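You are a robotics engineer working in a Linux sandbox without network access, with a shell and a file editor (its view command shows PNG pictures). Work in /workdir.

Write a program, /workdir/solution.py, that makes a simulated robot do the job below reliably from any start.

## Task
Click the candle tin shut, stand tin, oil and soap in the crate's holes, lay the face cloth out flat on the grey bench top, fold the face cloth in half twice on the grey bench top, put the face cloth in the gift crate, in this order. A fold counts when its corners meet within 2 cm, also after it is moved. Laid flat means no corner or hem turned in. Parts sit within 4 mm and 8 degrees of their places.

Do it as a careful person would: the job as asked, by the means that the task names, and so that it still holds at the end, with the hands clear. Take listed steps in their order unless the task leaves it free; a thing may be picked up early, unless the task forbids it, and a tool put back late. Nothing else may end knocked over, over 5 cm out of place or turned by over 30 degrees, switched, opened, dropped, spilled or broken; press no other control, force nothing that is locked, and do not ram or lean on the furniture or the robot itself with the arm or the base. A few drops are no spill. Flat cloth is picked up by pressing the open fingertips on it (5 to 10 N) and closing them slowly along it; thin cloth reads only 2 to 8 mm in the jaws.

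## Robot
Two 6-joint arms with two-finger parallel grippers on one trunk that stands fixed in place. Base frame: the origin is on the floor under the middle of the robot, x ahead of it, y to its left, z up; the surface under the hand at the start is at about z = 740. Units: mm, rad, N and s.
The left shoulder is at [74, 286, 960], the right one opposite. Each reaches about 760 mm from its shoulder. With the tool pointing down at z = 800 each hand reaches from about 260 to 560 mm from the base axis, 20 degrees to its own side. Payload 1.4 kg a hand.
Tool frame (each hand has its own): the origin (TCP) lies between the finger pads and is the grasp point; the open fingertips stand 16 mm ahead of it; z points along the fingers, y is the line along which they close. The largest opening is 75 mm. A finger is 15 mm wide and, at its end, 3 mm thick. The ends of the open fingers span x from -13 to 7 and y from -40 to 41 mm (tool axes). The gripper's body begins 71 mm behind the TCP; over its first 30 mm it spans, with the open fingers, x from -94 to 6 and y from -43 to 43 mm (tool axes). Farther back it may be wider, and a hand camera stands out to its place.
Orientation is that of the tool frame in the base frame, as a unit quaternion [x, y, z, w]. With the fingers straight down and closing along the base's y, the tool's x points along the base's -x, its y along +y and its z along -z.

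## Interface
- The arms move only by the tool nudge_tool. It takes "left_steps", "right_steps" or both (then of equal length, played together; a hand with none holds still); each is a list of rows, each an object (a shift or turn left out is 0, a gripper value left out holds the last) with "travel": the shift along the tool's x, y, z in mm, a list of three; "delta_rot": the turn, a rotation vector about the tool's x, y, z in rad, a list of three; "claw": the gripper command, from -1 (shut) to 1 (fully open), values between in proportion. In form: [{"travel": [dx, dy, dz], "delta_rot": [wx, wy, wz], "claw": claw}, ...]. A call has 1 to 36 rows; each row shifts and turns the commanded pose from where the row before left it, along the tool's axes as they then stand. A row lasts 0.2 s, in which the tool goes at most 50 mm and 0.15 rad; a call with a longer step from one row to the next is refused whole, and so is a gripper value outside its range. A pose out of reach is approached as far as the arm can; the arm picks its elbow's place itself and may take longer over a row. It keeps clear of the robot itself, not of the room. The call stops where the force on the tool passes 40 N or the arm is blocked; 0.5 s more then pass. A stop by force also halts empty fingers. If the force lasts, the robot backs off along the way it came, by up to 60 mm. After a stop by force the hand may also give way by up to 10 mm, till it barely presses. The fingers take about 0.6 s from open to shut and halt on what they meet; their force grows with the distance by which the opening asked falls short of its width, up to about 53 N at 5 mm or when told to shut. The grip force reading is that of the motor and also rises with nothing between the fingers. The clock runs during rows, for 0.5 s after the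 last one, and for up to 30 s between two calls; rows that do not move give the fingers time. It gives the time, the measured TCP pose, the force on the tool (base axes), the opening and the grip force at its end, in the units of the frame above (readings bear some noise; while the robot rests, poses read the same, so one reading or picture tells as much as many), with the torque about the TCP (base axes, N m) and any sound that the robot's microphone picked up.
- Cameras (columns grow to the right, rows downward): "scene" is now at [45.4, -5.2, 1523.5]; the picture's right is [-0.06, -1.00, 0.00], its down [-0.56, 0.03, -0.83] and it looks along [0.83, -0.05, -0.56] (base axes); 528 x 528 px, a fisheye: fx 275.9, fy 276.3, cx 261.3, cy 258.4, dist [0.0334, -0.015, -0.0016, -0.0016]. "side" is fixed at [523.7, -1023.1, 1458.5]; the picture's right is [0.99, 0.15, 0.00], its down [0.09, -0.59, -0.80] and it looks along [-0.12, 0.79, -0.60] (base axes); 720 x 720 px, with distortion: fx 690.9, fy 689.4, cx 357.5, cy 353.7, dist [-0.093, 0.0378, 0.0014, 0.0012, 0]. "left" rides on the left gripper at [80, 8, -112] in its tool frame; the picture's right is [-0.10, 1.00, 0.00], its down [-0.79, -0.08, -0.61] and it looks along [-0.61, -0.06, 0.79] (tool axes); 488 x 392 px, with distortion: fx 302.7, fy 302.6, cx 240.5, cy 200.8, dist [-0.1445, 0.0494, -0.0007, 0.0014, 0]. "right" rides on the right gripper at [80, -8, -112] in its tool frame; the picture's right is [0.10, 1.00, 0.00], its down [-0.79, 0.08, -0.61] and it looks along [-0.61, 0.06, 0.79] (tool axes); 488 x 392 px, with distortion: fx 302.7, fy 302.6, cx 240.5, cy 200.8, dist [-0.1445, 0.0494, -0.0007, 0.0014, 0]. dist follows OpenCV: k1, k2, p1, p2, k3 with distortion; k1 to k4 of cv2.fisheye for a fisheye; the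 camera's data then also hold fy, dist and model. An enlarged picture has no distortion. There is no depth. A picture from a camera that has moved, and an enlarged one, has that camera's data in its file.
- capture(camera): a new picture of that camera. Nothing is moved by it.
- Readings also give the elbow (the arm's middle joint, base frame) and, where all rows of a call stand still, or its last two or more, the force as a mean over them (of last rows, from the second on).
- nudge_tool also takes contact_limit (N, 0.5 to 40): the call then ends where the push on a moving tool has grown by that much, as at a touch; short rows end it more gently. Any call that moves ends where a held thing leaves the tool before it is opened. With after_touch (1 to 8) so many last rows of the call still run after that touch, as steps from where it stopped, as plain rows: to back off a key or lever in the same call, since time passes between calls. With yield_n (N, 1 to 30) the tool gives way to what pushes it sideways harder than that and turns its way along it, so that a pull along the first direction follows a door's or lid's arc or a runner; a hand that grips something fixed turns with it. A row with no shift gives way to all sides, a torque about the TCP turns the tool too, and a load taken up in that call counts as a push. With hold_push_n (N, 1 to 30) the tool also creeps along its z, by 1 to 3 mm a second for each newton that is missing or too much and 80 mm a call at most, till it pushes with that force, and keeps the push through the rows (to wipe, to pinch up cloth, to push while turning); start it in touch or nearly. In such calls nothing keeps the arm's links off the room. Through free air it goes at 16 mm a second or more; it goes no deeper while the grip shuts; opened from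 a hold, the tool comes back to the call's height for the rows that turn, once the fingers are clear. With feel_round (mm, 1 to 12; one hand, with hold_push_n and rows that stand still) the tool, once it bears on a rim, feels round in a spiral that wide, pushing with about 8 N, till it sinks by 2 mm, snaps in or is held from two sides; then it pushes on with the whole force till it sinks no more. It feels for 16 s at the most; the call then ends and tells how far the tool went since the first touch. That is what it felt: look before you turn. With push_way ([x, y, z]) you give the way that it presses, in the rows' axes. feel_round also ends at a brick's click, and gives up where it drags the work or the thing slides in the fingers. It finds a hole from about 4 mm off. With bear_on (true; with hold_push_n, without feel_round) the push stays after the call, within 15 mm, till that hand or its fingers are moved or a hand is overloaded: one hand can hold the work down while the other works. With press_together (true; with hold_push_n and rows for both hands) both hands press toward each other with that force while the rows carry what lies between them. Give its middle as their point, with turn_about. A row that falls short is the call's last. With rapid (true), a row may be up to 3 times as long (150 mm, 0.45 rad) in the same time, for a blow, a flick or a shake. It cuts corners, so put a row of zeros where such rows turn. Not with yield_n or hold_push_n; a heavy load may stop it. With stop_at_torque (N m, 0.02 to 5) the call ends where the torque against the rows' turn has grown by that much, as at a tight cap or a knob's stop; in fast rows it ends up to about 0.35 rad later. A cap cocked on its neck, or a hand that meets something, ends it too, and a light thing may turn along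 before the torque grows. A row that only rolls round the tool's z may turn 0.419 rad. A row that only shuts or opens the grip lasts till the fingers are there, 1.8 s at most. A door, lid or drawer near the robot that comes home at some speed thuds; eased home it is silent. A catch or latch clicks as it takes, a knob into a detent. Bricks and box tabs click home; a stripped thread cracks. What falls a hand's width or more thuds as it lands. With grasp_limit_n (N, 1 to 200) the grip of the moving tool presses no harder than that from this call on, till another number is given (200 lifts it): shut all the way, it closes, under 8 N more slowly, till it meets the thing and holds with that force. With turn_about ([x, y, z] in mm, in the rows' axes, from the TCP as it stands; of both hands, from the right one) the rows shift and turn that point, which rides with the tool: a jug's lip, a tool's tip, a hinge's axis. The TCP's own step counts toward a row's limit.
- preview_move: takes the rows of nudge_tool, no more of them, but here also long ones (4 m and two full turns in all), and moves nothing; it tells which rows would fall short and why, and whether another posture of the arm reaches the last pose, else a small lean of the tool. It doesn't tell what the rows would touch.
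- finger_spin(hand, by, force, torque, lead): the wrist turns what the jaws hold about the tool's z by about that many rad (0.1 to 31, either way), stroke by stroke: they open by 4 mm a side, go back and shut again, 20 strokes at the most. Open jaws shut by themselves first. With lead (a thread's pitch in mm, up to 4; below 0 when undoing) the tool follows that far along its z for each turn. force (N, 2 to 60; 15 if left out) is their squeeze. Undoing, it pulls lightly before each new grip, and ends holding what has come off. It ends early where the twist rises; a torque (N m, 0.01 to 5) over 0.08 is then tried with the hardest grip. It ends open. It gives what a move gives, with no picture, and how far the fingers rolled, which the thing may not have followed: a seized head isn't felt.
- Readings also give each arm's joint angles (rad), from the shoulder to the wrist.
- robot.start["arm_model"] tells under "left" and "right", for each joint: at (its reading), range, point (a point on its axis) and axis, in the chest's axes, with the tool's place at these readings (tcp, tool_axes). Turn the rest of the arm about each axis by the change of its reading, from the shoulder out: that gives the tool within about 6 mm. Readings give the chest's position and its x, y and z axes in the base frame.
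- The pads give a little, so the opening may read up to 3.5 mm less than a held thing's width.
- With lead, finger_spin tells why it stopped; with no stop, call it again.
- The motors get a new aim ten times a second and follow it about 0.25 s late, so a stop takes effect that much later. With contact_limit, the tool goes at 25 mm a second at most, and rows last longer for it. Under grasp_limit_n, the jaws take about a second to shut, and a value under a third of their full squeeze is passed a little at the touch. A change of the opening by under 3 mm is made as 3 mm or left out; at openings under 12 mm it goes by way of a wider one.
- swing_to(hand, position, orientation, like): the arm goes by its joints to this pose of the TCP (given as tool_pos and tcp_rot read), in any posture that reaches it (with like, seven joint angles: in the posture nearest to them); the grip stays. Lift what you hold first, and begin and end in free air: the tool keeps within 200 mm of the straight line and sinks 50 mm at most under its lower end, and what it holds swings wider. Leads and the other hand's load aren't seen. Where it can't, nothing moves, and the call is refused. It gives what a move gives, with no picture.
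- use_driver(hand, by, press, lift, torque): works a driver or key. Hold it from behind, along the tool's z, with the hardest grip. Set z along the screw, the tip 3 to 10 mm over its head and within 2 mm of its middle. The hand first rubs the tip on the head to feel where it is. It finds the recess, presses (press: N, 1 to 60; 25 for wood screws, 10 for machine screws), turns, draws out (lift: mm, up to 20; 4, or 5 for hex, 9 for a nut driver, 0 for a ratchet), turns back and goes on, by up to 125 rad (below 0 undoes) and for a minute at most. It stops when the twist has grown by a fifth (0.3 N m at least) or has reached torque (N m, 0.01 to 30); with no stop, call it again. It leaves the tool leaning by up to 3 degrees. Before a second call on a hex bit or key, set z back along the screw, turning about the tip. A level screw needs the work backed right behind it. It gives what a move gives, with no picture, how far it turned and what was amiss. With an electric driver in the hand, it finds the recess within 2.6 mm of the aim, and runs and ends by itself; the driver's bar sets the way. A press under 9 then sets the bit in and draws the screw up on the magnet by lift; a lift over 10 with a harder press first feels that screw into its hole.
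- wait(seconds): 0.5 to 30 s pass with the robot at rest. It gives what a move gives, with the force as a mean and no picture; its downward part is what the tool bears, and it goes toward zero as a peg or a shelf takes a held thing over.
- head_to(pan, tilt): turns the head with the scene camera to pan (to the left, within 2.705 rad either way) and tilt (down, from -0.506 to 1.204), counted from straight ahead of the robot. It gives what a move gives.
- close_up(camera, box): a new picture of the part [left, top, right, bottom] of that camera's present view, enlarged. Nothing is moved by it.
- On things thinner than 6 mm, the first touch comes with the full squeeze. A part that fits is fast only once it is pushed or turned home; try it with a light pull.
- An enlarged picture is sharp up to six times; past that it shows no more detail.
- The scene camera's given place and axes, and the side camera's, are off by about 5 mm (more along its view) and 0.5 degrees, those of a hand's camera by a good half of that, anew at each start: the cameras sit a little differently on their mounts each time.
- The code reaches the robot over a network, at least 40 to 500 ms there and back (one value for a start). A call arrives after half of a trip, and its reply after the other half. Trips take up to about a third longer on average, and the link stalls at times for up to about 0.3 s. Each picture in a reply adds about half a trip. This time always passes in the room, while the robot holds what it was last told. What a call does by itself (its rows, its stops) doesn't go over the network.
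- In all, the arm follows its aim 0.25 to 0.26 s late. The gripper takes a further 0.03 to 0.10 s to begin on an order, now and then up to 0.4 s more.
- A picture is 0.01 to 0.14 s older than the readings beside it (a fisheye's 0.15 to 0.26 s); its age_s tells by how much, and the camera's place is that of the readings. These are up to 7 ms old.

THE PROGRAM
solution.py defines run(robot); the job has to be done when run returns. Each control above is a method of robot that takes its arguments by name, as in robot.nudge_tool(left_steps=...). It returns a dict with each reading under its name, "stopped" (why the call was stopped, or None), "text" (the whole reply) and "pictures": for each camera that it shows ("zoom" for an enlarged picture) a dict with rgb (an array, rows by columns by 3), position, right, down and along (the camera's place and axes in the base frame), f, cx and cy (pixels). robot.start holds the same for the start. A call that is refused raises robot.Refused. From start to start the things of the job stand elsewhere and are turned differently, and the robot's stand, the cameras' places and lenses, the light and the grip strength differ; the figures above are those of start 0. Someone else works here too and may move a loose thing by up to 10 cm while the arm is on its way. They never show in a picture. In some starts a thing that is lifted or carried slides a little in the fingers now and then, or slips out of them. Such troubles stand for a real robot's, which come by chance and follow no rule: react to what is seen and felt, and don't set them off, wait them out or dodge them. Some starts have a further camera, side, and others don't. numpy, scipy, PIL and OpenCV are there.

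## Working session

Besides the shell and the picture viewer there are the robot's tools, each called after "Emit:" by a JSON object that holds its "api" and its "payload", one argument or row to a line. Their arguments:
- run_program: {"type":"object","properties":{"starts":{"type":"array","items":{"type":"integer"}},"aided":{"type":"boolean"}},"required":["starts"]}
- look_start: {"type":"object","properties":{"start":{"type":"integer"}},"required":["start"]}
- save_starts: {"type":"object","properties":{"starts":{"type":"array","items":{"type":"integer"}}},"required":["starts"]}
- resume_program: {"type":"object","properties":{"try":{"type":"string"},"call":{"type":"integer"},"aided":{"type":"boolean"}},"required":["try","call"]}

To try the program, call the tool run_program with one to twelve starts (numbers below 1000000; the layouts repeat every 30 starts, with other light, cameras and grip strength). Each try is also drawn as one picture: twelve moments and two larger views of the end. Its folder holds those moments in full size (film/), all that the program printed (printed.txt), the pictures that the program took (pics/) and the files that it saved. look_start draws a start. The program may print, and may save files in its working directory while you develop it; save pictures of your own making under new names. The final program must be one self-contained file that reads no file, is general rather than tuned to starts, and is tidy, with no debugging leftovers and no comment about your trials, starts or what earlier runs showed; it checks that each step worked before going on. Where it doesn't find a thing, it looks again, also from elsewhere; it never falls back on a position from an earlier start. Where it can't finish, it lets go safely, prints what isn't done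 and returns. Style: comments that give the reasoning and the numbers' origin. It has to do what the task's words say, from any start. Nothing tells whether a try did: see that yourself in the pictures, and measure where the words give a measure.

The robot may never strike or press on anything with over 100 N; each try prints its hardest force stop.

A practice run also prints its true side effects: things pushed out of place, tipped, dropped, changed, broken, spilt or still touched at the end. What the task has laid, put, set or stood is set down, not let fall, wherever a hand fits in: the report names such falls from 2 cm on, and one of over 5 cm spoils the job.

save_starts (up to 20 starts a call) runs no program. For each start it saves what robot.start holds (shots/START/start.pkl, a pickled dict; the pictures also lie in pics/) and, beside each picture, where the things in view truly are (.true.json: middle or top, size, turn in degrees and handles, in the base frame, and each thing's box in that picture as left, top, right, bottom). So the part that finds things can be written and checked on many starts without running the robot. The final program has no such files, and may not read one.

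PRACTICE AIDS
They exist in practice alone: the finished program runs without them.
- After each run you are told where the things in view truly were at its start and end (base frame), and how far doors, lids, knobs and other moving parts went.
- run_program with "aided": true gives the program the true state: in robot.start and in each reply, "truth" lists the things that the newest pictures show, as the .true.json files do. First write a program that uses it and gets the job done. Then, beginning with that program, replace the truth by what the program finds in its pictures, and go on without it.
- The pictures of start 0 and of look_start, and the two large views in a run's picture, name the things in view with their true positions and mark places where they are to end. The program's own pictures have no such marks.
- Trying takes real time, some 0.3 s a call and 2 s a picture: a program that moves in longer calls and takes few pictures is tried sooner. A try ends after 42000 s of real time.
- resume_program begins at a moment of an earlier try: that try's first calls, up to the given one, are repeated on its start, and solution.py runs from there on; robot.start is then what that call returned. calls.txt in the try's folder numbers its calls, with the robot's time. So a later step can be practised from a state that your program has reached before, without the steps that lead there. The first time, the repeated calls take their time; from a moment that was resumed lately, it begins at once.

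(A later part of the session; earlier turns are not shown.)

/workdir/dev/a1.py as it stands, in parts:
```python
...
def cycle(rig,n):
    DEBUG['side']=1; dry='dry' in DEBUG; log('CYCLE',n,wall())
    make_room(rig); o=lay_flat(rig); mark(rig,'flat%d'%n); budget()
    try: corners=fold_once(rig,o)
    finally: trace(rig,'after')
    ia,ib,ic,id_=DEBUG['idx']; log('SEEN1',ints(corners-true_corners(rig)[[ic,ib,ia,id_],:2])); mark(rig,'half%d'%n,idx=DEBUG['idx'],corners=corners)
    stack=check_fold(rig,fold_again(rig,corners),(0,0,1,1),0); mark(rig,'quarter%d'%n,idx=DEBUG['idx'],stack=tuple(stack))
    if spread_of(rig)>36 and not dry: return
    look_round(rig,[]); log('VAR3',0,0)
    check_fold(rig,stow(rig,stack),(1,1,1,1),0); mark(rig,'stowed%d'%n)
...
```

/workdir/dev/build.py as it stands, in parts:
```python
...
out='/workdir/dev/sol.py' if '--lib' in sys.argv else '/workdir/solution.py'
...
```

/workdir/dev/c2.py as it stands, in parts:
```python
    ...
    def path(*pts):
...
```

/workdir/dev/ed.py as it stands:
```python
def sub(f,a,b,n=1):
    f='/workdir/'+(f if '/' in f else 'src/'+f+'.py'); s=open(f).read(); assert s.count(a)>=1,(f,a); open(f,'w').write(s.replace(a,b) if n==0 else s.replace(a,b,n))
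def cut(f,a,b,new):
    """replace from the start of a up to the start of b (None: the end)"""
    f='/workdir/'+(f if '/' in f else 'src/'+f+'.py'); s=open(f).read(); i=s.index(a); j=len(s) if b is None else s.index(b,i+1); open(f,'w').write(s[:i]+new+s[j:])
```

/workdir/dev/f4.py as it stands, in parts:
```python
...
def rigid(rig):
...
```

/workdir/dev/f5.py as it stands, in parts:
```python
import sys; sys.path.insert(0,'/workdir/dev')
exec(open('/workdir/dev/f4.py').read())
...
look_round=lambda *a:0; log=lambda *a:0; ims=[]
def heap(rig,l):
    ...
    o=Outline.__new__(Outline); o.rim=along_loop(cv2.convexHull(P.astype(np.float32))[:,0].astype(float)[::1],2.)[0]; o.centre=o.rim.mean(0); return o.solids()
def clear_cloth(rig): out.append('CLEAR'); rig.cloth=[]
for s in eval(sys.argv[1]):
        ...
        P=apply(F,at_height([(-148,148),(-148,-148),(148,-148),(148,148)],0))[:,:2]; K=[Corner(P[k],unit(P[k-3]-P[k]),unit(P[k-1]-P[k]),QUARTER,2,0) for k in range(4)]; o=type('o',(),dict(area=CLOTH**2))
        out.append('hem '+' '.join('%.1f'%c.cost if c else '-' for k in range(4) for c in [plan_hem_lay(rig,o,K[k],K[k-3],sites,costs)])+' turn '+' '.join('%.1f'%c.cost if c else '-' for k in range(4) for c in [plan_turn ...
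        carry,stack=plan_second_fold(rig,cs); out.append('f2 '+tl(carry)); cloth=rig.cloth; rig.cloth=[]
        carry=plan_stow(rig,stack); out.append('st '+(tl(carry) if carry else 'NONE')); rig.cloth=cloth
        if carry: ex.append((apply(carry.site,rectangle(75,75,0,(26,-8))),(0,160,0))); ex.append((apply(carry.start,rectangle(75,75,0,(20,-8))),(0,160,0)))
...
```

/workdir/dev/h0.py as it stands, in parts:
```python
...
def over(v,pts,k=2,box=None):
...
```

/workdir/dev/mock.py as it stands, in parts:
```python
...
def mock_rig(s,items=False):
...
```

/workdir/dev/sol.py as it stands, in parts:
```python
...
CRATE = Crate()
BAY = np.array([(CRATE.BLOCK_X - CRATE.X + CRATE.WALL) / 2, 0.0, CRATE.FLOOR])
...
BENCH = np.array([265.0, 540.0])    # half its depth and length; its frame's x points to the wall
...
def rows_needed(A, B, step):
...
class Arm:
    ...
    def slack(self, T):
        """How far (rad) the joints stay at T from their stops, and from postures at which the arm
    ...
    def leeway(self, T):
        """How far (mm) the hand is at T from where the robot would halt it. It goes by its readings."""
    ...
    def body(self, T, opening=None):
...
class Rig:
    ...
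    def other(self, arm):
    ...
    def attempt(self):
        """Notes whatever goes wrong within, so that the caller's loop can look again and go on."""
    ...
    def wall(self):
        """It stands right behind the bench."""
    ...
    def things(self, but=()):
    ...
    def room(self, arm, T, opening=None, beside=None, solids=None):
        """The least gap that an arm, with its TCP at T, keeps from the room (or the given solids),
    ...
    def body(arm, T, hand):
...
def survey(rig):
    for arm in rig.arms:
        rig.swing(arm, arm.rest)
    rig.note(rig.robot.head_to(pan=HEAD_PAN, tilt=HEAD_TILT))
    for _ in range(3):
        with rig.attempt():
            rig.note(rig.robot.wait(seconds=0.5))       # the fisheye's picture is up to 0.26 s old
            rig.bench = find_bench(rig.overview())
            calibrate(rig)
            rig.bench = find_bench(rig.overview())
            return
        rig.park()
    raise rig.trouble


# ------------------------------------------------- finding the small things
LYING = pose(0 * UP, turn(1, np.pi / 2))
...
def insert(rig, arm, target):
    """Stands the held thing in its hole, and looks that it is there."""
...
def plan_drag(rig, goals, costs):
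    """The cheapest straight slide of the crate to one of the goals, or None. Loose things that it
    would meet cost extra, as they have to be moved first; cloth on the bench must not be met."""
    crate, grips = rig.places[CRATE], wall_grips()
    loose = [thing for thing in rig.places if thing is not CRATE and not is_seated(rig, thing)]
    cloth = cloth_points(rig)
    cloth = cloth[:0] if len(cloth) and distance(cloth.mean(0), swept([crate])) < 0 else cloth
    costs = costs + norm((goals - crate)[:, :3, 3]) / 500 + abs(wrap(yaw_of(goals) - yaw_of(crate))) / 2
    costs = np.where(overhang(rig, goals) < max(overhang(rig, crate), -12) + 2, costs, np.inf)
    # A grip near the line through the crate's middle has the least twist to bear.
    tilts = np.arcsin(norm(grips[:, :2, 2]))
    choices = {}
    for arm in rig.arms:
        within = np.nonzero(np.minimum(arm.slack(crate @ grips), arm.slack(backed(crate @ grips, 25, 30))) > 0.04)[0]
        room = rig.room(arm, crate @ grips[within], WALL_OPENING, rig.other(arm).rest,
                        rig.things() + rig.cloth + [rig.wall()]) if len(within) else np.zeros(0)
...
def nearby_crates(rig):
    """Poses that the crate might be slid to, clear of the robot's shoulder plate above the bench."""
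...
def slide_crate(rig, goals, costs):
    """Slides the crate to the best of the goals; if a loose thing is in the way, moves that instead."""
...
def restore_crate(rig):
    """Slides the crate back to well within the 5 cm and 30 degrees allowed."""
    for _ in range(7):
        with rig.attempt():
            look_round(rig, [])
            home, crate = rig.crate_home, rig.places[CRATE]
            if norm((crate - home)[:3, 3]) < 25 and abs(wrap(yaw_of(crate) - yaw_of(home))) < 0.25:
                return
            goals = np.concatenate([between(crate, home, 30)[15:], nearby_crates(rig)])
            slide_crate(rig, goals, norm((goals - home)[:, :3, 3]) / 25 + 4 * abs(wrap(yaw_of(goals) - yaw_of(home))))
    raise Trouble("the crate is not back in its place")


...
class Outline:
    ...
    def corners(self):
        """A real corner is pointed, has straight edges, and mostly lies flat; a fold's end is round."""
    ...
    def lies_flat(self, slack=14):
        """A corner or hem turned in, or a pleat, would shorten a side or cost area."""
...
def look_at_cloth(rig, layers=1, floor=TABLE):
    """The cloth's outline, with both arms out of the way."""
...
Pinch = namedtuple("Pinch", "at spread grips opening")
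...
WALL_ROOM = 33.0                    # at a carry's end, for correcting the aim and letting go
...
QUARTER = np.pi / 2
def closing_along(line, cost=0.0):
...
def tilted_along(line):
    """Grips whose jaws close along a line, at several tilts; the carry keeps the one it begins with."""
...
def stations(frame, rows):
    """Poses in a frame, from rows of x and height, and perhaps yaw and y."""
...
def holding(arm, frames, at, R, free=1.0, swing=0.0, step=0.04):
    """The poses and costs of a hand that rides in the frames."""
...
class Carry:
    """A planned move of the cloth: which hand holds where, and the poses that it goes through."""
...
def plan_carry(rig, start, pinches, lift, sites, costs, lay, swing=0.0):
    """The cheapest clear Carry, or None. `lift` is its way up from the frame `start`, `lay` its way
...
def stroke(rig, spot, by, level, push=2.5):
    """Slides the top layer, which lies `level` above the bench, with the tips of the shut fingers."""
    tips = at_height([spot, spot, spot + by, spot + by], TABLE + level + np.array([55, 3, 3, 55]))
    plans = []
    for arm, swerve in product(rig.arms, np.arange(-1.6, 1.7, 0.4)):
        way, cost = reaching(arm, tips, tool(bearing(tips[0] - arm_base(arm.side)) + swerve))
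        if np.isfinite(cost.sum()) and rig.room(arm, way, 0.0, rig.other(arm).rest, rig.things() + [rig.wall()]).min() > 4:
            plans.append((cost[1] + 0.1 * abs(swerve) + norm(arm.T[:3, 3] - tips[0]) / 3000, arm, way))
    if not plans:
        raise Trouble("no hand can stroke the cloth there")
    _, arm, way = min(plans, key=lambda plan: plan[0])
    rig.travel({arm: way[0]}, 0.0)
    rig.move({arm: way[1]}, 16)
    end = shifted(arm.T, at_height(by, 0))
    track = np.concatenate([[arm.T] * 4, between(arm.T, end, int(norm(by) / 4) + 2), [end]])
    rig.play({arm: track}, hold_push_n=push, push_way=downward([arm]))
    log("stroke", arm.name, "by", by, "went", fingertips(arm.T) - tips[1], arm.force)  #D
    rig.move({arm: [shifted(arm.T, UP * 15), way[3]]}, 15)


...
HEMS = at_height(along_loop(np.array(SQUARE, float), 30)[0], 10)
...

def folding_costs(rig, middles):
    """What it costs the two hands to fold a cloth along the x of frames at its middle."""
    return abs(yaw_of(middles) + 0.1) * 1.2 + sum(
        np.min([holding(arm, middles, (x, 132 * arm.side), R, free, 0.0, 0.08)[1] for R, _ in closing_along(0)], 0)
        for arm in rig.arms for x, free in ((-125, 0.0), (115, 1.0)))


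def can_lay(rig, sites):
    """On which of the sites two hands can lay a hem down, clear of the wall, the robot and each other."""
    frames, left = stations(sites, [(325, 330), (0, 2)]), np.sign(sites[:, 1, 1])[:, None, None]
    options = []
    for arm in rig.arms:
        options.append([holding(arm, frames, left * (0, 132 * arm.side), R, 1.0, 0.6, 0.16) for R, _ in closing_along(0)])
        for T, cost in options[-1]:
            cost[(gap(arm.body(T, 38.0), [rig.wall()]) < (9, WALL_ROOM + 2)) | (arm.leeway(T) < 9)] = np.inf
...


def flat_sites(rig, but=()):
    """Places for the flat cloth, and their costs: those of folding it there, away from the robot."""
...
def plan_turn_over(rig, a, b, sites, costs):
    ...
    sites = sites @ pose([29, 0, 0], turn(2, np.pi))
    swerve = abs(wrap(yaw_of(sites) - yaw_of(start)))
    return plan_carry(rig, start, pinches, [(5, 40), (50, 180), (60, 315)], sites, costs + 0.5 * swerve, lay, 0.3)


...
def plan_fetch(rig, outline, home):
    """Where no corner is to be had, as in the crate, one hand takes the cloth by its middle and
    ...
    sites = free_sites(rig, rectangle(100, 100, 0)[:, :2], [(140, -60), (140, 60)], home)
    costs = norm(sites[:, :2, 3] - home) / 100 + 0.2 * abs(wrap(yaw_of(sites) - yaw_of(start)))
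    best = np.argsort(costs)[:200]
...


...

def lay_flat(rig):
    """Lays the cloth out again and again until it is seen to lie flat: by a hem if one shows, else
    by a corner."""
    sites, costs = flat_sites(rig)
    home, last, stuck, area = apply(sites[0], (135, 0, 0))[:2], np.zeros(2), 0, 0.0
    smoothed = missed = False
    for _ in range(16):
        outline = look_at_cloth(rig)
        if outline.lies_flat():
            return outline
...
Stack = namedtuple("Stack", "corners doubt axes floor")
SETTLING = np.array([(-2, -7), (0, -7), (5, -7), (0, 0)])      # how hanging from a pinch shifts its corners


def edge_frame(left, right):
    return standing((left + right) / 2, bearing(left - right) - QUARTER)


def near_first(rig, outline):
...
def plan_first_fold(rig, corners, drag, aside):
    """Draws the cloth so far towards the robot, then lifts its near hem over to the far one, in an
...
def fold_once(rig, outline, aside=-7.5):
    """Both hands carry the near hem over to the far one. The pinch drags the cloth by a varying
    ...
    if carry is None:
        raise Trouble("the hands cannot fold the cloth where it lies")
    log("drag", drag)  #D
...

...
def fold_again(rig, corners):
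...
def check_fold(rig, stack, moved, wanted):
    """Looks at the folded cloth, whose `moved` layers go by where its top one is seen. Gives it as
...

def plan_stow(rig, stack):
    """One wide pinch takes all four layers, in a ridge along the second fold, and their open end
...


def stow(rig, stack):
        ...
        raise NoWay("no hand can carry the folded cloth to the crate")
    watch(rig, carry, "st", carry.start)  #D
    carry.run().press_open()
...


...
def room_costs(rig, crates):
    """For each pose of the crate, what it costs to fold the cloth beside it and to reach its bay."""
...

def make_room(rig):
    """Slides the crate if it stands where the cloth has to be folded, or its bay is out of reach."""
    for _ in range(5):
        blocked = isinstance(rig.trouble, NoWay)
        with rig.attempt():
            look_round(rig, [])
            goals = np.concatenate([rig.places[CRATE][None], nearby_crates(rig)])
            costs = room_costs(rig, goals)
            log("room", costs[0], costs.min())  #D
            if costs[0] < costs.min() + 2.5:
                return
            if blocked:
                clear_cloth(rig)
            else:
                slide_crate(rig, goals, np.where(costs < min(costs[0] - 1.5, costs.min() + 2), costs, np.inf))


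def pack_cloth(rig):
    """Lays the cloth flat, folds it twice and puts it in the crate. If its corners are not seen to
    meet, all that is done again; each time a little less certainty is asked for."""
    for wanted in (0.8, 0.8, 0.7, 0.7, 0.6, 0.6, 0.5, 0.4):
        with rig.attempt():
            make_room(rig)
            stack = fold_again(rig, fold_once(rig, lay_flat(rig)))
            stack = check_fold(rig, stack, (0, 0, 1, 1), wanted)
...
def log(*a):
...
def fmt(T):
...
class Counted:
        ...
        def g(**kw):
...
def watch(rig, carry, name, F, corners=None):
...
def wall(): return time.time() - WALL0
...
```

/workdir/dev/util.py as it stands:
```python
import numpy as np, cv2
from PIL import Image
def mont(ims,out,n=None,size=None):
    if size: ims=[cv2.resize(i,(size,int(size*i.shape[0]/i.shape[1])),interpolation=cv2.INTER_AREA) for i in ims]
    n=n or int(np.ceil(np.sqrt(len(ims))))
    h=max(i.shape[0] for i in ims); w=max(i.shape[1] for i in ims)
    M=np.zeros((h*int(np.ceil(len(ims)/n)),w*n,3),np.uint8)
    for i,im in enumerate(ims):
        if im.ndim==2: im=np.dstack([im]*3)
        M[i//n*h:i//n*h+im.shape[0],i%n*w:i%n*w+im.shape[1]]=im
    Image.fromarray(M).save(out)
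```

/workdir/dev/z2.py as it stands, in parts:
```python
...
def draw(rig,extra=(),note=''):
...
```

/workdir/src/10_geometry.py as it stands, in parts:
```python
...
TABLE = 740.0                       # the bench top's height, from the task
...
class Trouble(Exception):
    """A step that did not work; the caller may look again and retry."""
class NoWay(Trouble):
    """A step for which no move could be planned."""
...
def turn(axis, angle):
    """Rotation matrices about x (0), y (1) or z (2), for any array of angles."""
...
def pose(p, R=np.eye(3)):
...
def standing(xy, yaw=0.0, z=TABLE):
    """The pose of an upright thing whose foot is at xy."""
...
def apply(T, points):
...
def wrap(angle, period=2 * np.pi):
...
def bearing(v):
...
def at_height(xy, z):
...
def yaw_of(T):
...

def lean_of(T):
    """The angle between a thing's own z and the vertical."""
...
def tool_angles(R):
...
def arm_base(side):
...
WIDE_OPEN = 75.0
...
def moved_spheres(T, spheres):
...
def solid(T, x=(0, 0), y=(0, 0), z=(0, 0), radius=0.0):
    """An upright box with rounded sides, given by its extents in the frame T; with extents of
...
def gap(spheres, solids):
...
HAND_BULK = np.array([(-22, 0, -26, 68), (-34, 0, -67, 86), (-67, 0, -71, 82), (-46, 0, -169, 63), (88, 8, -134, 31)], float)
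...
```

```bash
cd /workdir; python3 - <<'EOF'
import sys; sys.path.insert(0,'/workdir/dev')
from ed import *
cut('80_job','def make_room(rig):','def pack_cloth','''def make_room(rig):
    """Slides the crate if it stands where the cloth has to be folded, or its bay is out of reach.
    Where no good place can be reached, the cloth is moved out of the way, and a poorer one will do."""
    cleared = False
    for _ in range(5):
        blocked = isinstance(rig.trouble, NoWay) and not cleared
        with rig.attempt():
            look_round(rig, [])
            goals = np.concatenate([rig.places[CRATE][None], nearby_crates(rig)])
            costs = room_costs(rig, goals)
            log("room", costs[0], costs.min())  #D
            if costs[0] < costs.min() + 2.5:
                return
            good, better = (np.where(costs < min(costs[0] - 1.5, costs.min() + margin), costs, np.inf) for margin in (2, 6))
            if blocked:
                cleared = True
                clear_cloth(rig)
            elif not cleared or plan_drag(rig, goals, better):
                slide_crate(rig, goals, better if cleared else good)
            else:
                return


''')
EOF
python3 dev/build.py --lib; python3 dev/f5.py "[8,18,19]" & python3 dev/f5.py "[27,24]"; wait;  python3 dev/f5.py "[8,18,19,24,27]" >/dev/null
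```

```text
/workdir/dev/sol.py 2893 lines
27 SLIDE l [-260, 276] 7 | max tilt 31 | room inf | SLIDE l [-148, 171] -2 | flat [480, 64] 17 1.7 | f1 drag 96 l-90/0 r-90/0 0.00 | hem 2.4 - 3.7 2.9 turn 2.5 - - - | f2 l90/29 0.20 | st NONE 11 s
24 SLIDE l [-244, 167] -4 | max tilt 31 | room inf | SLIDE l [-187, 353] 34 | flat [442, 103] -2 0.8 | f1 drag 65 l90/0 r90/0 0.00 | hem 1.5 - 2.2 - turn 1.4 - - - | f2 l90/0 0.00 | st NONE 12 sTraceback (most recent call last):
  File "/workdir/dev/f5.py", line 22, in <module>
    out.append('f1 drag %.0f %s'%(drag,tl(carry))); cs=np.array([c,c,d-9*F[:2,1],d])-(drag+11)*ahead
                                       ~~^^^^^^^
  File "/workdir/dev/f5.py", line 21, in <lambda>
    tl=lambda cy:' '.join('%s%.0f/%.0f'%(a.name[0],*np.degrees(tool_angles(h.R))[:2]) for a,h in cy.holds.items())+' %.2f'%cy.cost
                                                                                                 ^^^^^^^^
AttributeError: 'NoneType' object has no attribute 'holds'
Traceback (most recent call last):
  File "/workdir/dev/f5.py", line 22, in <module>
    out.append('f1 drag %.0f %s'%(drag,tl(carry))); cs=np.array([c,c,d-9*F[:2,1],d])-(drag+11)*ahead
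                                       ~~^^^^^^^
  File "/workdir/dev/f5.py", line 21, in <lambda>
    tl=lambda cy:' '.join('%s%.0f/%.0f'%(a.name[0],*np.degrees(tool_angles(h.R))[:2]) for a,h in cy.holds.items())+' %.2f'%cy.cost
                                                                                                 ^^^^^^^^
AttributeError: 'NoneType' object has no attribute 'holds'
```

View /workdir/dev/m1.png

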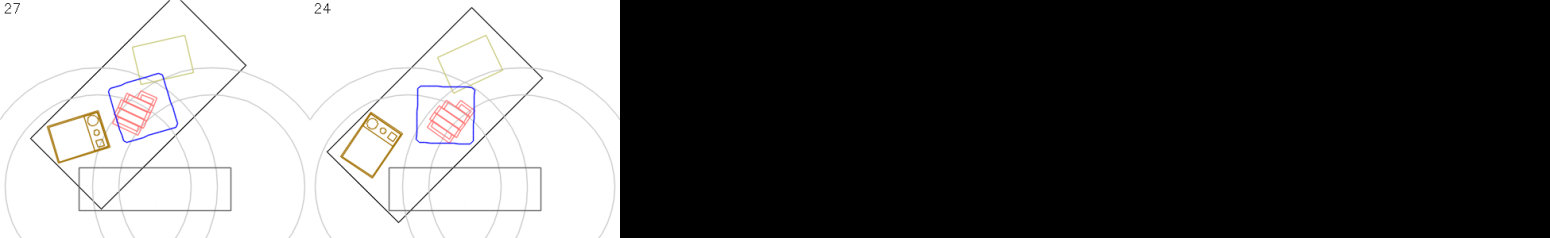

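```bash
cd /workdir; cat > /tmp/q8.py <<'EOF'
import sys; sys.path.insert(0,'/workdir/dev'); L=eval(sys.argv[1]); sys.argv=['x','[]']
exec(open('/workdir/dev/f5.py').read().split("for s in eval")[0])
for s in L:
    rig,l=mock_rig(s,True); out=[]
    if len(rig.places)<5: rig,l=mock_rig(s,False)
    else: rigid(rig)
    rig.cloth=heap(rig,l); make_room(rig); print(s,out[-3:],fmt(rig.places[CRATE])); sites,costs=flat_sites(rig)
    for k in (0,3,8,20):
        if k>=len(sites): break
        m=apply(sites[k],(135,0,0))[:2]; yaw=wrap(yaw_of(sites[k])+.3,QUARTER)-.3; F=standing(m,yaw); cs=apply(F,at_height([(-148,148),(-148,-148),(148,-148),(148,148)],0))[:,:2]
        a,b,c,d=cs; ahead=F[:2,0]; room = min((apply(inv(rig.bench), at_height([a + d, b + c], 0) / 2)[:, 0].min() + BENCH[0] - 30) / (ahead @ rig.bench[:2, 0]), (c + d)[0] / 2 - 75 - 450)
        print('  ',m,np.degrees(yaw).round(),costs[k].round(1),'room',round(room),[(dr,bool(plan_first_fold(rig,cs,dr,-7.5))) for dr in (120,90,60,30,0)])
    ims.append(draw(rig,[(apply(sites[0],HEMS),(0,0,255))],str(s)))
mont(ims,'/workdir/dev/m1.png',5,310)
EOF
python3 /tmp/q8.py "[8,18,19]"
```

```text
8 ['soap l31/0.9 w2', 'CLEAR', 'SLIDE r [-53, -152] -8'] [ 601.6 -184.7  740. ] [132.9   0. ]
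   [398.8 174.8] 19.0 1.9 room 14 [(120, False), (90, False), (60, False), (30, False), (0, False)]
   [415.  161.2] 25.0 1.9 room 25 [(120, False), (90, False), (60, False), (30, True), (0, True)]
   [399.6 138.2] 19.0 2.1 room 15 [(120, False), (90, False), (60, False), (30, False), (0, False)]
   [418.4 134.3] 19.0 2.4 room 33 [(120, False), (90, False), (60, False), (30, True), (0, True)]
18 ['soap l31/0.8 w3', 'SLIDE r [-60, -178] 29', 'CLEAR'] [ 619.3 -163.5  740. ] [-127.8    0. ]
   [425.9 142.9] -28.0 1.3 room 32 [(120, False), (90, False), (60, False), (30, True), (0, True)]
   [428.8 122.3] -29.0 1.6 room 33 [(120, False), (90, False), (60, False), (30, True), (0, True)]
   [407.3 159. ] 13.0 1.7 room 27 [(120, False), (90, False), (60, False), (30, True), (0, True)]
   [418.  146.7] 13.0 2.2 room 37 [(120, False), (90, False), (60, False), (30, True), (0, True)]
19 ['soap l9/0.5 w3', 'CLEAR', 'SLIDE l [-260, 276] 7'] [290.1 581.6 740. ] [-51.4   0. ]
   [463.2 210.6] -45.0 3.2 room 43 [(120, False), (90, False), (60, False), (30, False), (0, False)]
   [528.5 194.5] -27.0 3.3 room 106 [(120, True), (90, True), (60, True), (30, True), (0, True)]
   [544.9 197. ] -19.0 3.4 room 124 [(120, True), (90, True), (60, True), (30, True), (0, True)]
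   [504.1 195. ] -44.0 3.5 room 86 [(120, False), (90, True), (60, True), (30, True), (0, True)]
```

View /workdir/dev/m1.png

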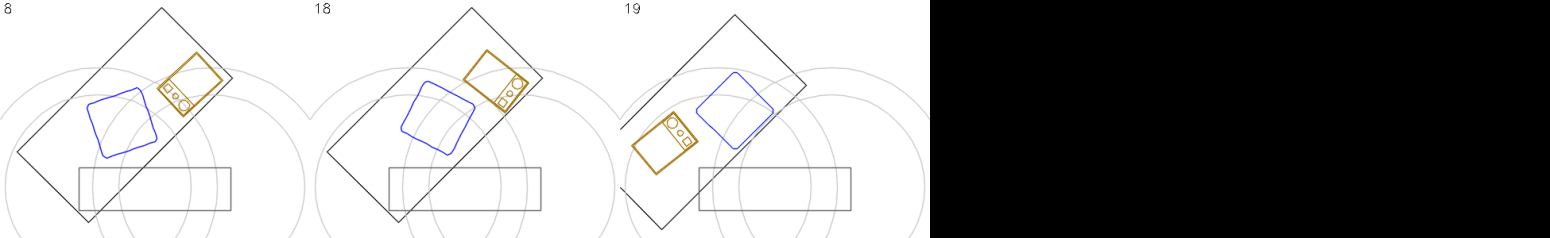

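```bash
cd /workdir; python3 - <<'EOF'
import sys; sys.path.insert(0,'/workdir/dev')
from ed import *
cut('65_laying','def folding_costs','def can_lay','''def folding_costs(rig, middles):
    """What it costs the two hands to fold a cloth along the x of frames at its middle. It may come
    to lie 20 mm off, so they keep well away from the robot's body."""
    total = abs(yaw_of(middles) + 0.1) * 1.2
    for arm, (x, free) in product(rig.arms, ((-130, 0.0), (115, 1.0))):
        options = [holding(arm, middles, (x, 132 * arm.side), R, free, 0.0, 0.08) for R, _ in closing_along(0)]
        total = total + np.min([cost + np.maximum(32 - arm.leeway(T), 0) ** 2 / 200 for T, cost in options], 0)
    return total


''')
sub('65_laying','''def lay_flat(rig):
    """Lays the cloth out again and again until it is seen to lie flat: by a hem if one shows, else
    by a corner."""''','''def lay_flat(rig, anew=False):
    """Lays the cloth out again and again until it is seen to lie flat: by a hem if one shows, else
    by a corner. With `anew` it is laid out at least once."""''')
sub('65_laying','''    smoothed = missed = False
    for _ in range(16):
        outline = look_at_cloth(rig)
        if outline.lies_flat():''','''    smoothed, missed = anew, False
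    for k in range(16):
        outline = look_at_cloth(rig)
        if outline.lies_flat() and k >= anew:''')
sub('70_folding','raise Trouble("the hands cannot fold the cloth where it lies")','raise NoWay("the hands cannot fold the cloth where it lies")')
cut('70_folding','def plan_stow','    watch(rig, carry, "st"','''def stow_start(stack):
    """One wide pinch takes all four layers, in a ridge along the second fold."""
    return standing(stack.corners.mean(0) - (95, 66) @ stack.axes, bearing(stack.axes[0]), stack.floor + 12)


def bay_sites(crates):
    """The three sites in a crate's bay: one for each wall that the cloth may come in over."""
    return crates[..., None, :, :] @ pose(BAY, turn(2, np.arange(1, 4) * QUARTER)) @ pose([-20, 0, 0])


def plan_stow(rig, stack):
    start, sites = stow_start(stack), bay_sites(rig.places[CRATE])
    return plan_carry(rig, start, [Pinch((0, 0), (0, 0), tilted_along(0), WIDE_OPEN)], STOW_LIFT,
                      sites, 0.05 * abs(wrap(yaw_of(sites) - yaw_of(start))), STOW_LAY)


def stowing_costs(rig, stack, crates):
    """Roughly what stowing would cost with the crate at each of these poses."""
    start, frames = stow_start(stack), stations(bay_sites(crates), [STOW_LAY[0], STOW_LAY[3], STOW_LAY[-1]])
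    best = np.full(len(crates), np.inf)
    for arm, (R, penalty) in product(rig.arms, tilted_along(0)):
        first, swing = holding(arm, start, (0, 0), R, 0.0)
        if np.isfinite(swing) and arm.leeway(first) > 7:
            T, cost = holding(arm, frames, (0, 0), R, 1.0, 0.0, 0.16)
            cost[(gap(moved_spheres(T, HAND_BULK), [rig.wall()]) < 10) | (arm.leeway(T) < 15)] = np.inf
            best = np.minimum(best, penalty + swing + (cost @ (0.15, 0.15, 1)).min(-1))
    return best


def stow(rig, stack):
    """Puts the folded cloth in the crate's bay, and gives the Stack to be expected there. At full
    stretch the hand has to swing while it lays the cloth down, so the crate is slid nearer first."""
    for slides in range(4):
        look_round(rig, [])
        carry, goals = plan_stow(rig, stack), nearby_crates(rig)[:1200]
        if slides == 3 or carry and carry.cost < 0.45:
            break
        costs = stowing_costs(rig, stack, goals)
        costs[(rows_needed(rig.places[CRATE], goals, 20) < 2) | (costs > (carry.cost - 0.25 if carry else 9))] = np.inf
        log("stow slide", carry and carry.cost, costs.min())  #D
        if not plan_drag(rig, goals, 6 * costs):
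            break
        with rig.attempt():
            slide_crate(rig, goals, 6 * costs)
    if carry is None:
        raise NoWay("no hand can carry the folded cloth to the crate")
''')
sub('70_folding','''SETTLING = np.array([(-2, -7), (0, -7), (5, -7), (0, 0)])      # how hanging from a pinch shifts its corners
''','''SETTLING = np.array([(-2, -7), (0, -7), (5, -7), (0, 0)])      # how hanging from a pinch shifts its corners
# Its open end then hangs down by 73 mm. Lowered like that, the bottom layer would be tucked under.
# So it is let down outside the crate and drawn in over the wall, which turns it outward.
STOW_LIFT = [(0, 40), (10, 175)]
STOW_LAY = [(x, height, 0, x / 13) for x, height in
            [(132, 180)] * 3 + [(132, 102), (108, 80), (60, 58), (42, 46), (25, 35), (12, 27), (0, 22)]]
''')
cut('80_job','''        with rig.attempt():
            make_room(rig)''','    raise rig.trouble\n\n\ndef run','''        misplaced = isinstance(rig.trouble, NoWay)
        with rig.attempt():
            make_room(rig)
            stack = fold_again(rig, fold_once(rig, lay_flat(rig, misplaced)))
            stack = check_fold(rig, stack, (0, 0, 1, 1), wanted)
            check_fold(rig, stow(rig, stack), (1, 1, 1, 1), wanted)
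            return
''')
sub('dev/f5.py',"""cloth=rig.cloth; rig.cloth=[]
        carry=plan_stow(rig,stack); out.append('st '+(tl(carry) if carry else 'NONE')); rig.cloth=cloth""","""rig.cloth=[solid(standing(stack.corners.mean(0)-75*stack.axes.sum(0),bearing(stack.axes[0])),(-78,78),(-78,78),(0,35))]
        try: stow(rig,stack)
        except Got as g: carry=g.args[0]
        out.append('st '+tl(carry))""")
sub('dev/f5.py',"def clear_cloth","class Got(BaseException): pass\ndef watch(rig,carry,*a): raise Got(carry)\ndef clear_cloth")
sub('dev/f5.py',"        out.append('f1 drag","        if not carry: raise Trouble('no fold 1')\n        out.append('f1 drag")
sub('dev/a1.py',"look_round(rig,[]); log('VAR3',0,0)","log('VAR3',0,0)")
sub('dev/a1.py',"make_room(rig); o=lay_flat(rig)","anew=isinstance(rig.trouble,NoWay); make_room(rig); o=lay_flat(rig,anew)")
EOF
python3 dev/build.py --lib; python3 dev/f5.py "[27,24,5,2]" & python3 dev/f5.py "[8,18,19,0,7]"; wait
```

```text
/workdir/dev/sol.py 2930 lines
27 SLIDE l [-260, 276] 7 | max tilt 31 | room inf | SLIDE l [-148, 171] -2 | flat [480, 64] 17 1.7 | f1 drag 96 l-90/0 r-90/0 0.00 | hem 2.4 - 3.7 2.9 turn 2.5 - - - | f2 l90/29 0.20 | SLIDE l [39, -40] -2 | st l90/0 0.16 12 s
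8 max tilt 31 | room inf | CLEAR | SLIDE r [-53, -152] -8 | flat [397, 150] -2 2.0 | f1 drag 0 l-90/0 r90/14 0.10 | hem 3.0 - 4.2 - turn 4.2 - - - | f2 l90/0 0.00 | st r90/40 0.41 13 s
24 SLIDE l [-244, 167] -4 | max tilt 31 | room inf | SLIDE l [-187, 353] 34 | flat [442, 103] -2 0.8 | f1 drag 65 l90/0 r90/0 0.00 | hem 1.5 - 2.2 - turn 1.4 - - - | f2 l90/0 0.00 | SLIDE l [40, -19] -9 | SLIDE l [6, -44] -6 | SLIDE l [1, 47] 3 | TROUBLE no hand can carry the folded cloth to the crate 17 s
18 max tilt 53 | room inf | CLEAR | SLIDE l [-60, -154] -0 | flat [397, 150] -2 1.4 | f1 drag 0 l-90/0 r90/14 0.10 | hem 2.1 - 3.4 - turn 2.8 - - - | f2 l90/0 0.00 | SLIDE r [2, 18] -20 | SLIDE r [-31, -1] 28 | st r90/29 0.36 17 s
19 max tilt 53 | room inf | CLEAR | SLIDE l [-217, 222] -2 | flat [522, 173] -40 3.4 | f1 drag 65 l90/29 r90/14 0.30 | hem 4.9 5.2 - - turn 5.2 - - - | f2 l90/29 0.20 | st l90/0 0.02 7 s
5 max tilt 0 | room 0.2 | flat [404, 75] -8 0.2 | f1 drag 25 l90/0 r90/0 0.00 | hem 1.0 - 0.8 - turn - - 0.7 - | f2 l90/14 0.10 | st r90/29 0.21 8 s
0 SLIDE r [-131, -16] -1 | max tilt 24 | room 1.1 | flat [482, 77] -2 1.1 | f1 drag 105 l90/0 r90/0 0.00 | hem 1.9 - 4.1 - turn 2.3 - - - | f2 l90/14 0.10 | st r90/14 0.11 7 s
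2 max tilt 24 | room 4.2 | SLIDE r [-45, -94] -67 | flat [405, 108] -6 0.4 | f1 drag 27 l90/0 r90/0 0.00 | hem 1.1 - 1.1 - turn 0.9 - 1.0 - | f2 l90/0 0.00 | st r90/14 0.16 10 s
7 max tilt 24 | room 0.2 | flat [404, 75] -8 0.2 | f1 drag 25 l90/0 r90/0 0.00 | hem 1.0 - 0.7 - turn 0.5 - 0.7 - | f2 l90/14 0.10 | st r90/14 0.11 11 s
```

```bash
cd /workdir; cat > /tmp/q9.py <<'EOF'
import sys; sys.path.insert(0,'/workdir/dev'); sys.argv=['x','[24]']
src=open('/workdir/dev/f5.py').read()
exec(src.split("for s in eval")[0])
C0=Carry.__init__; cl=Carry.clear; on=[0]
def init(self,rig,holds,start,lift,site,lay,swing=0.):
    C0(self,rig,holds,start,lift,site,lay,swing)
    if lay is STOW_LAY:
        (arm,h),=holds.items(); tr=self.tracks[arm]; sl=arm.slack(tr); rm=rig.room(arm,tr,75.,rig.other(arm).rest,[s for s in rig.things() if s[-1]>TABLE+6]+[rig.wall()])
        print(arm.name,np.degrees(tool_angles(h.R))[:2].round(),fmt(start),fmt(site),self.feasible,'slack',sl.min().round(2),sl.argmin(),len(tr),'room',rm.min().round(),rm.argmin(),'lee',arm.leeway(tr).min().round(),'wall',gap(arm.body(tr),[rig.wall()]).min().round(),gap(arm.body(tr[-1]),[rig.wall()]).round())
Carry.__init__=init
exec("for s in eval"+src.split("for s in eval")[1])
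EOF
python3 /tmp/q9.py | cut -c1-220 | head -24
```

```text
left [90.  0.] [446.8  59.  752. ] [-91.6   0. ] [260.  532.4 745. ] [-124.1    0. ] True slack 0.1 7 45 room 0.0 35 lee 3.0 wall 4.0 4.0
left [90. 14.] [446.8  59.  752. ] [-91.6   0. ] [260.  532.4 745. ] [-124.1    0. ] True slack 0.31 8 45 room -7.0 36 lee -2.0 wall 13.0 13.0
left [90.  0.] [446.8  59.  752. ] [-91.6   0. ] [237.6 499.3 745. ] [55.9  0. ] True slack 0.1 7 51 room -66.0 35 lee 29.0 wall -66.0 62.0
left [90. 29.] [446.8  59.  752. ] [-91.6   0. ] [260.  532.4 745. ] [-124.1    0. ] True slack 0.28 30 45 room -13.0 35 lee -9.0 wall 24.0 24.0
left [90. 14.] [446.8  59.  752. ] [-91.6   0. ] [237.6 499.3 745. ] [55.9  0. ] True slack 0.2 36 51 room -76.0 36 lee 30.0 wall -76.0 51.0
left [90. 40.] [446.8  59.  752. ] [-91.6   0. ] [260.  532.4 745. ] [-124.1    0. ] True slack 0.19 30 45 room -15.0 36 lee -15.0 wall 34.0 34.0
left [90. 29.] [446.8  59.  752. ] [-91.6   0. ] [237.6 499.3 745. ] [55.9  0. ] True slack 0.11 36 51 room -85.0 36 lee 35.0 wall -85.0 44.0
left [90.  0.] [446.8  59.  752. ] [-91.6   0. ] [305.9 516.3 745. ] [-132.9    0. ] True slack 0.1 7 44 room -9.0 43 lee 28.0 wall -9.0 -9.0
left [90.  0.] [446.8  59.  752. ] [-91.6   0. ] [278.7 487.  745. ] [47.1  0. ] True slack 0.1 7 49 room -98.0 33 lee 52.0 wall -98.0 33.0
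left [90. 14.] [446.8  59.  752. ] [-91.6   0. ] [305.9 516.3 745. ] [-132.9    0. ] True slack 0.31 8 44 room -9.0 43 lee 23.0 wall -9.0 -9.0
left [90. 14.] [446.8  59.  752. ] [-91.6   0. ] [278.7 487.  745. ] [47.1  0. ] True slack 0.15 34 49 room -101.0 34 lee 55.0 wall -101.0 31.0
left [90. 29.] [446.8  59.  752. ] [-91.6   0. ] [305.9 516.3 745. ] [-132.9    0. ] True slack 0.31 29 44 room -7.0 43 lee 16.0 wall -7.0 -7.0
left [90. 40.] [446.8  59.  752. ] [-91.6   0. ] [305.9 516.3 745. ] [-132.9    0. ] True slack 0.22 29 44 room -5.0 34 lee 8.0 wall -4.0 -4.0
left [90. 29.] [446.8  59.  752. ] [-91.6   0. ] [278.7 487.  745. ] [47.1  0. ] True slack 0.13 34 49 room -101.0 39 lee 60.0 wall -101.0 32.0
left [90.  0.] [446.8  59.  752. ] [-91.6   0. ] [316.4 474.1 745. ] [-139.    0.] True slack 0.1 7 43 room 20.0 33 lee 26.0 wall 21.0 21.0
left [90.  0.] [446.8  59.  752. ] [-91.6   0. ] [286.2 447.9 745. ] [41.  0.] True slack 0.1 7 47 room -82.0 31 lee 39.0 wall -82.0 50.0
left [90. 14.] [446.8  59.  752. ] [-91.6   0. ] [316.4 474.1 745. ] [-139.    0.] True slack 0.31 8 43 room 12.0 33 lee 22.0 wall 15.0 15.0
left [90. 14.] [446.8  59.  752. ] [-91.6   0. ] [286.2 447.9 745. ] [41.  0.] True slack 0.19 32 47 room -78.0 34 lee 43.0 wall -78.0 56.0
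left [90. 29.] [446.8  59.  752. ] [-91.6   0. ] [316.4 474.1 745. ] [-139.    0.] True slack 0.29 28 43 room 3.0 33 lee 16.0 wall 10.0 10.0
left [90. 29.] [446.8  59.  752. ] [-91.6   0. ] [286.2 447.9 745. ] [41.  0.] True slack 0.1 32 47 room -72.0 32 lee 52.0 wall -72.0 64.0
left [90. 40.] [446.8  59.  752. ] [-91.6   0. ] [316.4 474.1 745. ] [-139.    0.] True slack 0.21 28 43 room -6.0 34 lee 7.0 wall 9.0 9.0
left [90.  0.] [446.8  59.  752. ] [-91.6   0. ] [315.3 520.5 745. ] [-136.3    0. ] True slack 0.1 7 44 room -16.0 43 lee 30.0 wall -16.0 -16.0
left [90.  0.] [446.8  59.  752. ] [-91.6   0. ] [286.4 492.9 745. ] [43.7  0. ] True slack 0.1 7 49 room -112.0 33 lee 63.0 wall -112.0 21.0
left [90. 14.] [446.8  59.  752. ] [-91.6   0. ] [315.3 520.5 745. ] [-136.3    0. ] True slack 0.31 8 44 room -18.0 43 lee 25.0 wall -18.0 -18.0
```

```bash
cd /workdir; python3 - <<'EOF'
import sys; sys.path.insert(0,'/workdir/dev')
from ed import *
cut('70_folding','''            cost[(gap(moved_spheres(T, HAND_BULK)''','    return best','''            near_wall = gap(arm.body(T, 20.0), [rig.wall()]) < (14, 14, WALL_ROOM + 8)
            cost = np.where(near_wall | (arm.leeway(T) < 15), np.inf, cost) @ (0.15, 0.15, 1)
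            best = np.minimum(best, penalty + swing + (cost + swerve(start, frames[..., -1, :, :]) / 20).min(-1))
''')
sub('70_folding','0.05 * abs(wrap(yaw_of(sites) - yaw_of(start))), STOW_LAY','swerve(start, sites) / 20, STOW_LAY')
sub('70_folding','if slides == 3 or carry and carry.cost < 0.45:','if slides == 3 or carry and (slides or carry.cost < 0.36):')
sub('70_folding','carry.cost - 0.25 if carry else 9','carry.cost - 0.15 if carry else 9')
sub('65_laying','''    swerve = abs(wrap(yaw_of(sites) - yaw_of(start)))
    return plan_carry(rig, start, pinches, [(5, 40), (50, 180), (60, 315)], sites, costs + 0.5 * swerve, lay, 0.3)''','''    return plan_carry(rig, start, pinches, [(5, 40), (50, 180), (60, 315)],
                      sites, costs + 0.5 * swerve(start, sites), lay, 0.3)''')
sub('65_laying','0.2 * abs(wrap(yaw_of(sites) - yaw_of(start)))','0.2 * swerve(start, sites)')
sub('52_crate','abs(wrap(yaw_of(goals) - yaw_of(crate))) / 2','swerve(crate, goals) / 2')
sub('52_crate','abs(wrap(yaw_of(crate) - yaw_of(home))) < 0.25','swerve(home, crate) < 0.25')
sub('52_crate','4 * abs(wrap(yaw_of(goals) - yaw_of(home)))','4 * swerve(home, goals)')
sub('60_cloth_moves','for arm, swerve in product','for arm, off in product'); sub('60_cloth_moves','arm_base(arm.side)) + swerve))','arm_base(arm.side)) + off))'); sub('60_cloth_moves','0.1 * abs(swerve)','0.1 * abs(off)')
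sub('10_geometry','def lean_of(','''def swerve(A, B):
    """By how much B is turned from A about the vertical, either way."""
    return abs(wrap(yaw_of(B) - yaw_of(A)))


def lean_of(''')
EOF
grep -n "swerve" src/*.py | cut -c1-110 | grep -v "65_\|70_\|52_"; python3 dev/build.py --lib; python3 dev/f5.py "[27,24,19]" & python3 dev/f5.py "[8,18,15]"; wait
```

```text
src/10_geometry.py:104:def swerve(A, B):
/workdir/dev/sol.py 2936 lines
27 SLIDE l [-260, 276] 7 | max tilt 31 | room inf | SLIDE l [-148, 171] -2 | flat [480, 64] 17 1.7 | f1 drag 96 l-90/0 r-90/0 0.00 | hem 2.4 - 3.7 2.9 turn 2.5 - - - | f2 l90/29 0.20 | SLIDE l [26, -32] 3 | st l90/0 0.16 16 s
8 max tilt 31 | room inf | CLEAR | SLIDE r [-53, -152] -8 | flat [397, 150] -2 2.0 | f1 drag 0 l-90/0 r90/14 0.10 | hem 3.0 - 4.2 - turn 4.2 - - - | f2 l90/0 0.00 | st r90/40 0.41 20 s
24 SLIDE l [-244, 167] -4 | max tilt 31 | room inf | SLIDE l [-187, 353] 34 | flat [442, 103] -2 0.8 | f1 drag 65 l90/0 r90/0 0.00 | hem 1.5 - 2.2 - turn 1.4 - - - | f2 l90/0 0.00 | SLIDE l [94, -188] 1 | st l90/0 0.03 18 s
18 max tilt 53 | room inf | CLEAR | SLIDE l [-60, -154] -0 | flat [397, 150] -2 1.4 | f1 drag 0 l-90/0 r90/14 0.10 | hem 2.1 - 3.4 - turn 2.8 - - - | f2 l90/0 0.00 | SLIDE r [2, 18] -20 | st r90/29 0.98 18 s
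19 max tilt 53 | room inf | CLEAR | SLIDE l [-217, 222] -2 | flat [522, 173] -40 3.4 | f1 drag 65 l90/29 r90/14 0.30 | hem 4.9 5.2 - - turn 5.2 - - - | f2 l90/29 0.20 | st l90/0 0.02 7 s
15 max tilt 31 | room 1.2 | flat [414, 70] -8 0.2 | f1 drag 35 l90/0 r90/0 0.00 | hem 1.0 - 0.8 - turn 0.6 - - - | f2 l90/14 0.10 | st r90/14 0.34 9 s
```

```bash
cd /workdir; python3 - <<'EOF'
import sys; sys.path.insert(0,'/workdir/dev')
from ed import *
sub('70_folding','''    for slides in range(4):
        look_round(rig, [])''','''    for enough in (0.36, 0.6, np.inf, None):
        look_round(rig, [])''')
sub('70_folding','if slides == 3 or carry and (slides or carry.cost < 0.36):','if enough is None or carry and carry.cost < enough:')
sub('dev/f5.py',"        out.append('st '+tl(carry))","""        out.append('st '+tl(carry))
        o=type('o',(),dict(centre=apply(rig.places[CRATE],BAY)[:2])); f=plan_fetch(rig,o,m); out.append('fetch '+(tl(f) if f else 'NONE'))""")
sub('dev/f5.py',"out.append('hem '+","0 and out.append('hem '+")
EOF
python3 dev/build.py --lib; python3 dev/f5.py "list(range(0,30,2))" > /tmp/f5a.txt 2>&1 & python3 dev/f5.py "list(range(1,30,2))" > /tmp/f5b.txt 2>&1; wait; cat /tmp/f5a.txt /tmp/f5b.txt | sort -n | sed 's/SLIDE/S/g; s/max tilt/mt/; s/drag //; s/90\///g' | cut -c1-200
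```

```text
/workdir/dev/sol.py 2936 lines
0 S r [-131, -16] -1 | mt 24 | room 1.1 | flat [482, 77] -2 1.1 | f1 105 l0 r0 0.00 | f2 l14 0.10 | st r14 0.11 | fetch r0/29 0.46 9 s
1 S r [-48, 29] -34 | mt 24 | room 1.4 | flat [482, 77] -2 1.1 | f1 105 l0 r0 0.00 | f2 l14 0.10 | st r0 0.29 | fetch r29 0.28 9 s
2 mt 24 | room 4.2 | S r [-45, -94] -67 | flat [405, 108] -6 0.4 | f1 27 l0 r0 0.00 | f2 l0 0.00 | st r14 0.16 | fetch r0 0.23 11 s
3 mt 0 | room 0.4 | flat [408, 91] -6 0.2 | f1 30 l0 r0 0.00 | f2 l0 0.00 | st r14 0.14 | fetch r-14 0.27 9 s
4 mt 24 | room 0.5 | flat [432, 59] -1 0.5 | f1 55 l0 r0 0.00 | f2 l14 0.10 | st r14 0.18 | fetch r180/14 0.18 7 s
5 mt 0 | room 0.2 | flat [404, 75] -8 0.2 | f1 25 l0 r0 0.00 | f2 l14 0.10 | st r29 0.21 | fetch r-14 0.25 8 s
6 mt 57 | room 0.3 | flat [404, 75] -8 0.2 | f1 25 l0 r0 0.00 | f2 l14 0.10 | st r14 0.15 | fetch r0/0 0.14 7 s
7 mt 24 | room 0.2 | flat [404, 75] -8 0.2 | f1 25 l0 r0 0.00 | f2 l14 0.10 | st r14 0.11 | fetch r-0 0.29 7 s
8 mt 31 | room inf | CLEAR | S r [-53, -152] -8 | flat [397, 150] -2 2.0 | f1 0 l-0 r14 0.10 | f2 l0 0.00 | st r40 0.41 | fetch r-40 0.36 17 s
9 S r [-158, 28] 36 | mt 31 | room 1.1 | flat [482, 77] -2 1.1 | f1 105 l0 r0 0.00 | f2 l14 0.10 | st r14 0.13 | fetch r0/29 0.37 8 s
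10 mt 0 | room 0.4 | flat [404, 75] -8 0.2 | f1 25 l0 r0 0.00 | f2 l14 0.10 | st r14 0.20 | fetch r0 0.27 9 s
11 S r [-81, 5] -2 | mt 31 | room 0.5 | flat [432, 59] -1 0.5 | f1 55 l0 r0 0.00 | f2 l14 0.10 | st r14 0.12 | fetch r-0 0.30 12 s
12 mt 17 | room inf | S r [-133, -41] -22 | flat [509, 184] 4 2.6 | f1 130 l0 r29 0.20 | f2 l0 0.00 | st r29 0.32 | fetch r-40 0.63 9 s
13 mt 24 | room 7.2 | S r [-77, -58] 30 | flat [482, 77] -2 1.1 | f1 105 l0 r0 0.00 | f2 l14 0.10 | st r14 0.18 | fetch r29 0.29 10 s
14 S r [-43, -7] 0 | mt 24 | room 0.2 | flat [404, 75] -8 0.2 | f1 25 l0 r0 0.00 | f2 l14 0.10 | st r14 0.13 | fetch r-0 0.23 11 s
15 mt 31 | room 1.2 | flat [414, 70] -8 0.2 | f1 35 l0 r0 0.00 | f2 l14 0.10 | st r14 0.34 | fetch r14 0.23 10 s
16 mt 31 | room 0.3 | flat [404, 75] -8 0.2 | f1 25 l0 r0 0.00 | f2 l14 0.10 | st r14 0.15 | fetch r-0 0.28 6 s
17 mt 17 | room 4.9 | S r [-92, 9] 3 | flat [432, 59] -1 0.5 | f1 55 l0 r0 0.00 | f2 l14 0.10 | st r14 0.13 | fetch r-14 0.25 10 s
18 mt 53 | room inf | CLEAR | S l [-60, -154] -0 | flat [397, 150] -2 1.4 | f1 0 l-0 r14 0.10 | f2 l0 0.00 | S r [2, 18] -20 | S r [0, 11] 16 | st r29 1.15 | fetch NONE 20 s
19 mt 53 | room inf | CLEAR | S l [-217, 222] -2 | flat [522, 173] -40 3.4 | f1 65 l29 r14 0.30 | f2 l29 0.20 | st l0 0.02 | fetch l0 0.20 7 s
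20 mt 9 | room 2.5 | flat [432, 59] -1 0.5 | f1 55 l0 r0 0.00 | f2 l14 0.10 | st r29 0.24 | fetch r-29 0.33 6 s
21 mt 9 | room 5.7 | S r [-92, 44] 1 | flat [482, 77] -2 1.1 | f1 105 l0 r0 0.00 | f2 l14 0.10 | st r14 0.15 | fetch r-29 0.35 8 s
22 S r [-57, 20] 2 | mt 24 | room 0.2 | flat [414, 70] -8 0.2 | f1 35 l0 r0 0.00 | f2 l14 0.10 | st r14 0.13 | fetch r-0 0.24 9 s
23 mt 24 | room 3.3 | S r [-60, 12] 1 | flat [432, 59] -1 0.5 | f1 55 l0 r0 0.00 | f2 l14 0.10 | st r14 0.16 | fetch r180/0 0.33 12 s
24 S l [-244, 167] -4 | mt 31 | room inf | S l [-187, 353] 34 | flat [442, 103] -2 0.8 | f1 65 l0 r0 0.00 | f2 l0 0.00 | S l [94, -188] 1 | st l0 0.03 | fetch l0 1.06 14 s
25 S r [-102, 7] -25 | mt 24 | room 1.1 | flat [482, 77] -2 1.1 | f1 105 l0 r0 0.00 | f2 l14 0.10 | st r14 0.13 | fetch r29 0.40 9 s
26 mt 24 | room 7.8 | S r [-146, -26] 2 | flat [482, 77] -2 1.1 | f1 105 l0 r0 0.00 | f2 l14 0.10 | st r14 0.13 | fetch r-40 0.32 8 s
27 S l [-260, 276] 7 | mt 31 | room inf | S l [-148, 171] -2 | flat [480, 64] 17 1.7 | f1 96 l-0 r-0 0.00 | f2 l29 0.20 | S l [26, -32] 3 | st l0 0.16 | fetch l0 0.22 15 s
28 mt 0 | room 0.3 | flat [406, 83] 3 0.2 | f1 28 l0 r0 0.00 | f2 l14 0.10 | st r14 0.17 | fetch r0/0 0.16 6 s
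29 S r [-81, 5] -2 | mt 24 | room 0.2 | flat [414, 70] -8 0.2 | f1 35 l0 r0 0.00 | f2 l14 0.10 | st r14 0.11 | fetch r0/0 0.28 9 s
```

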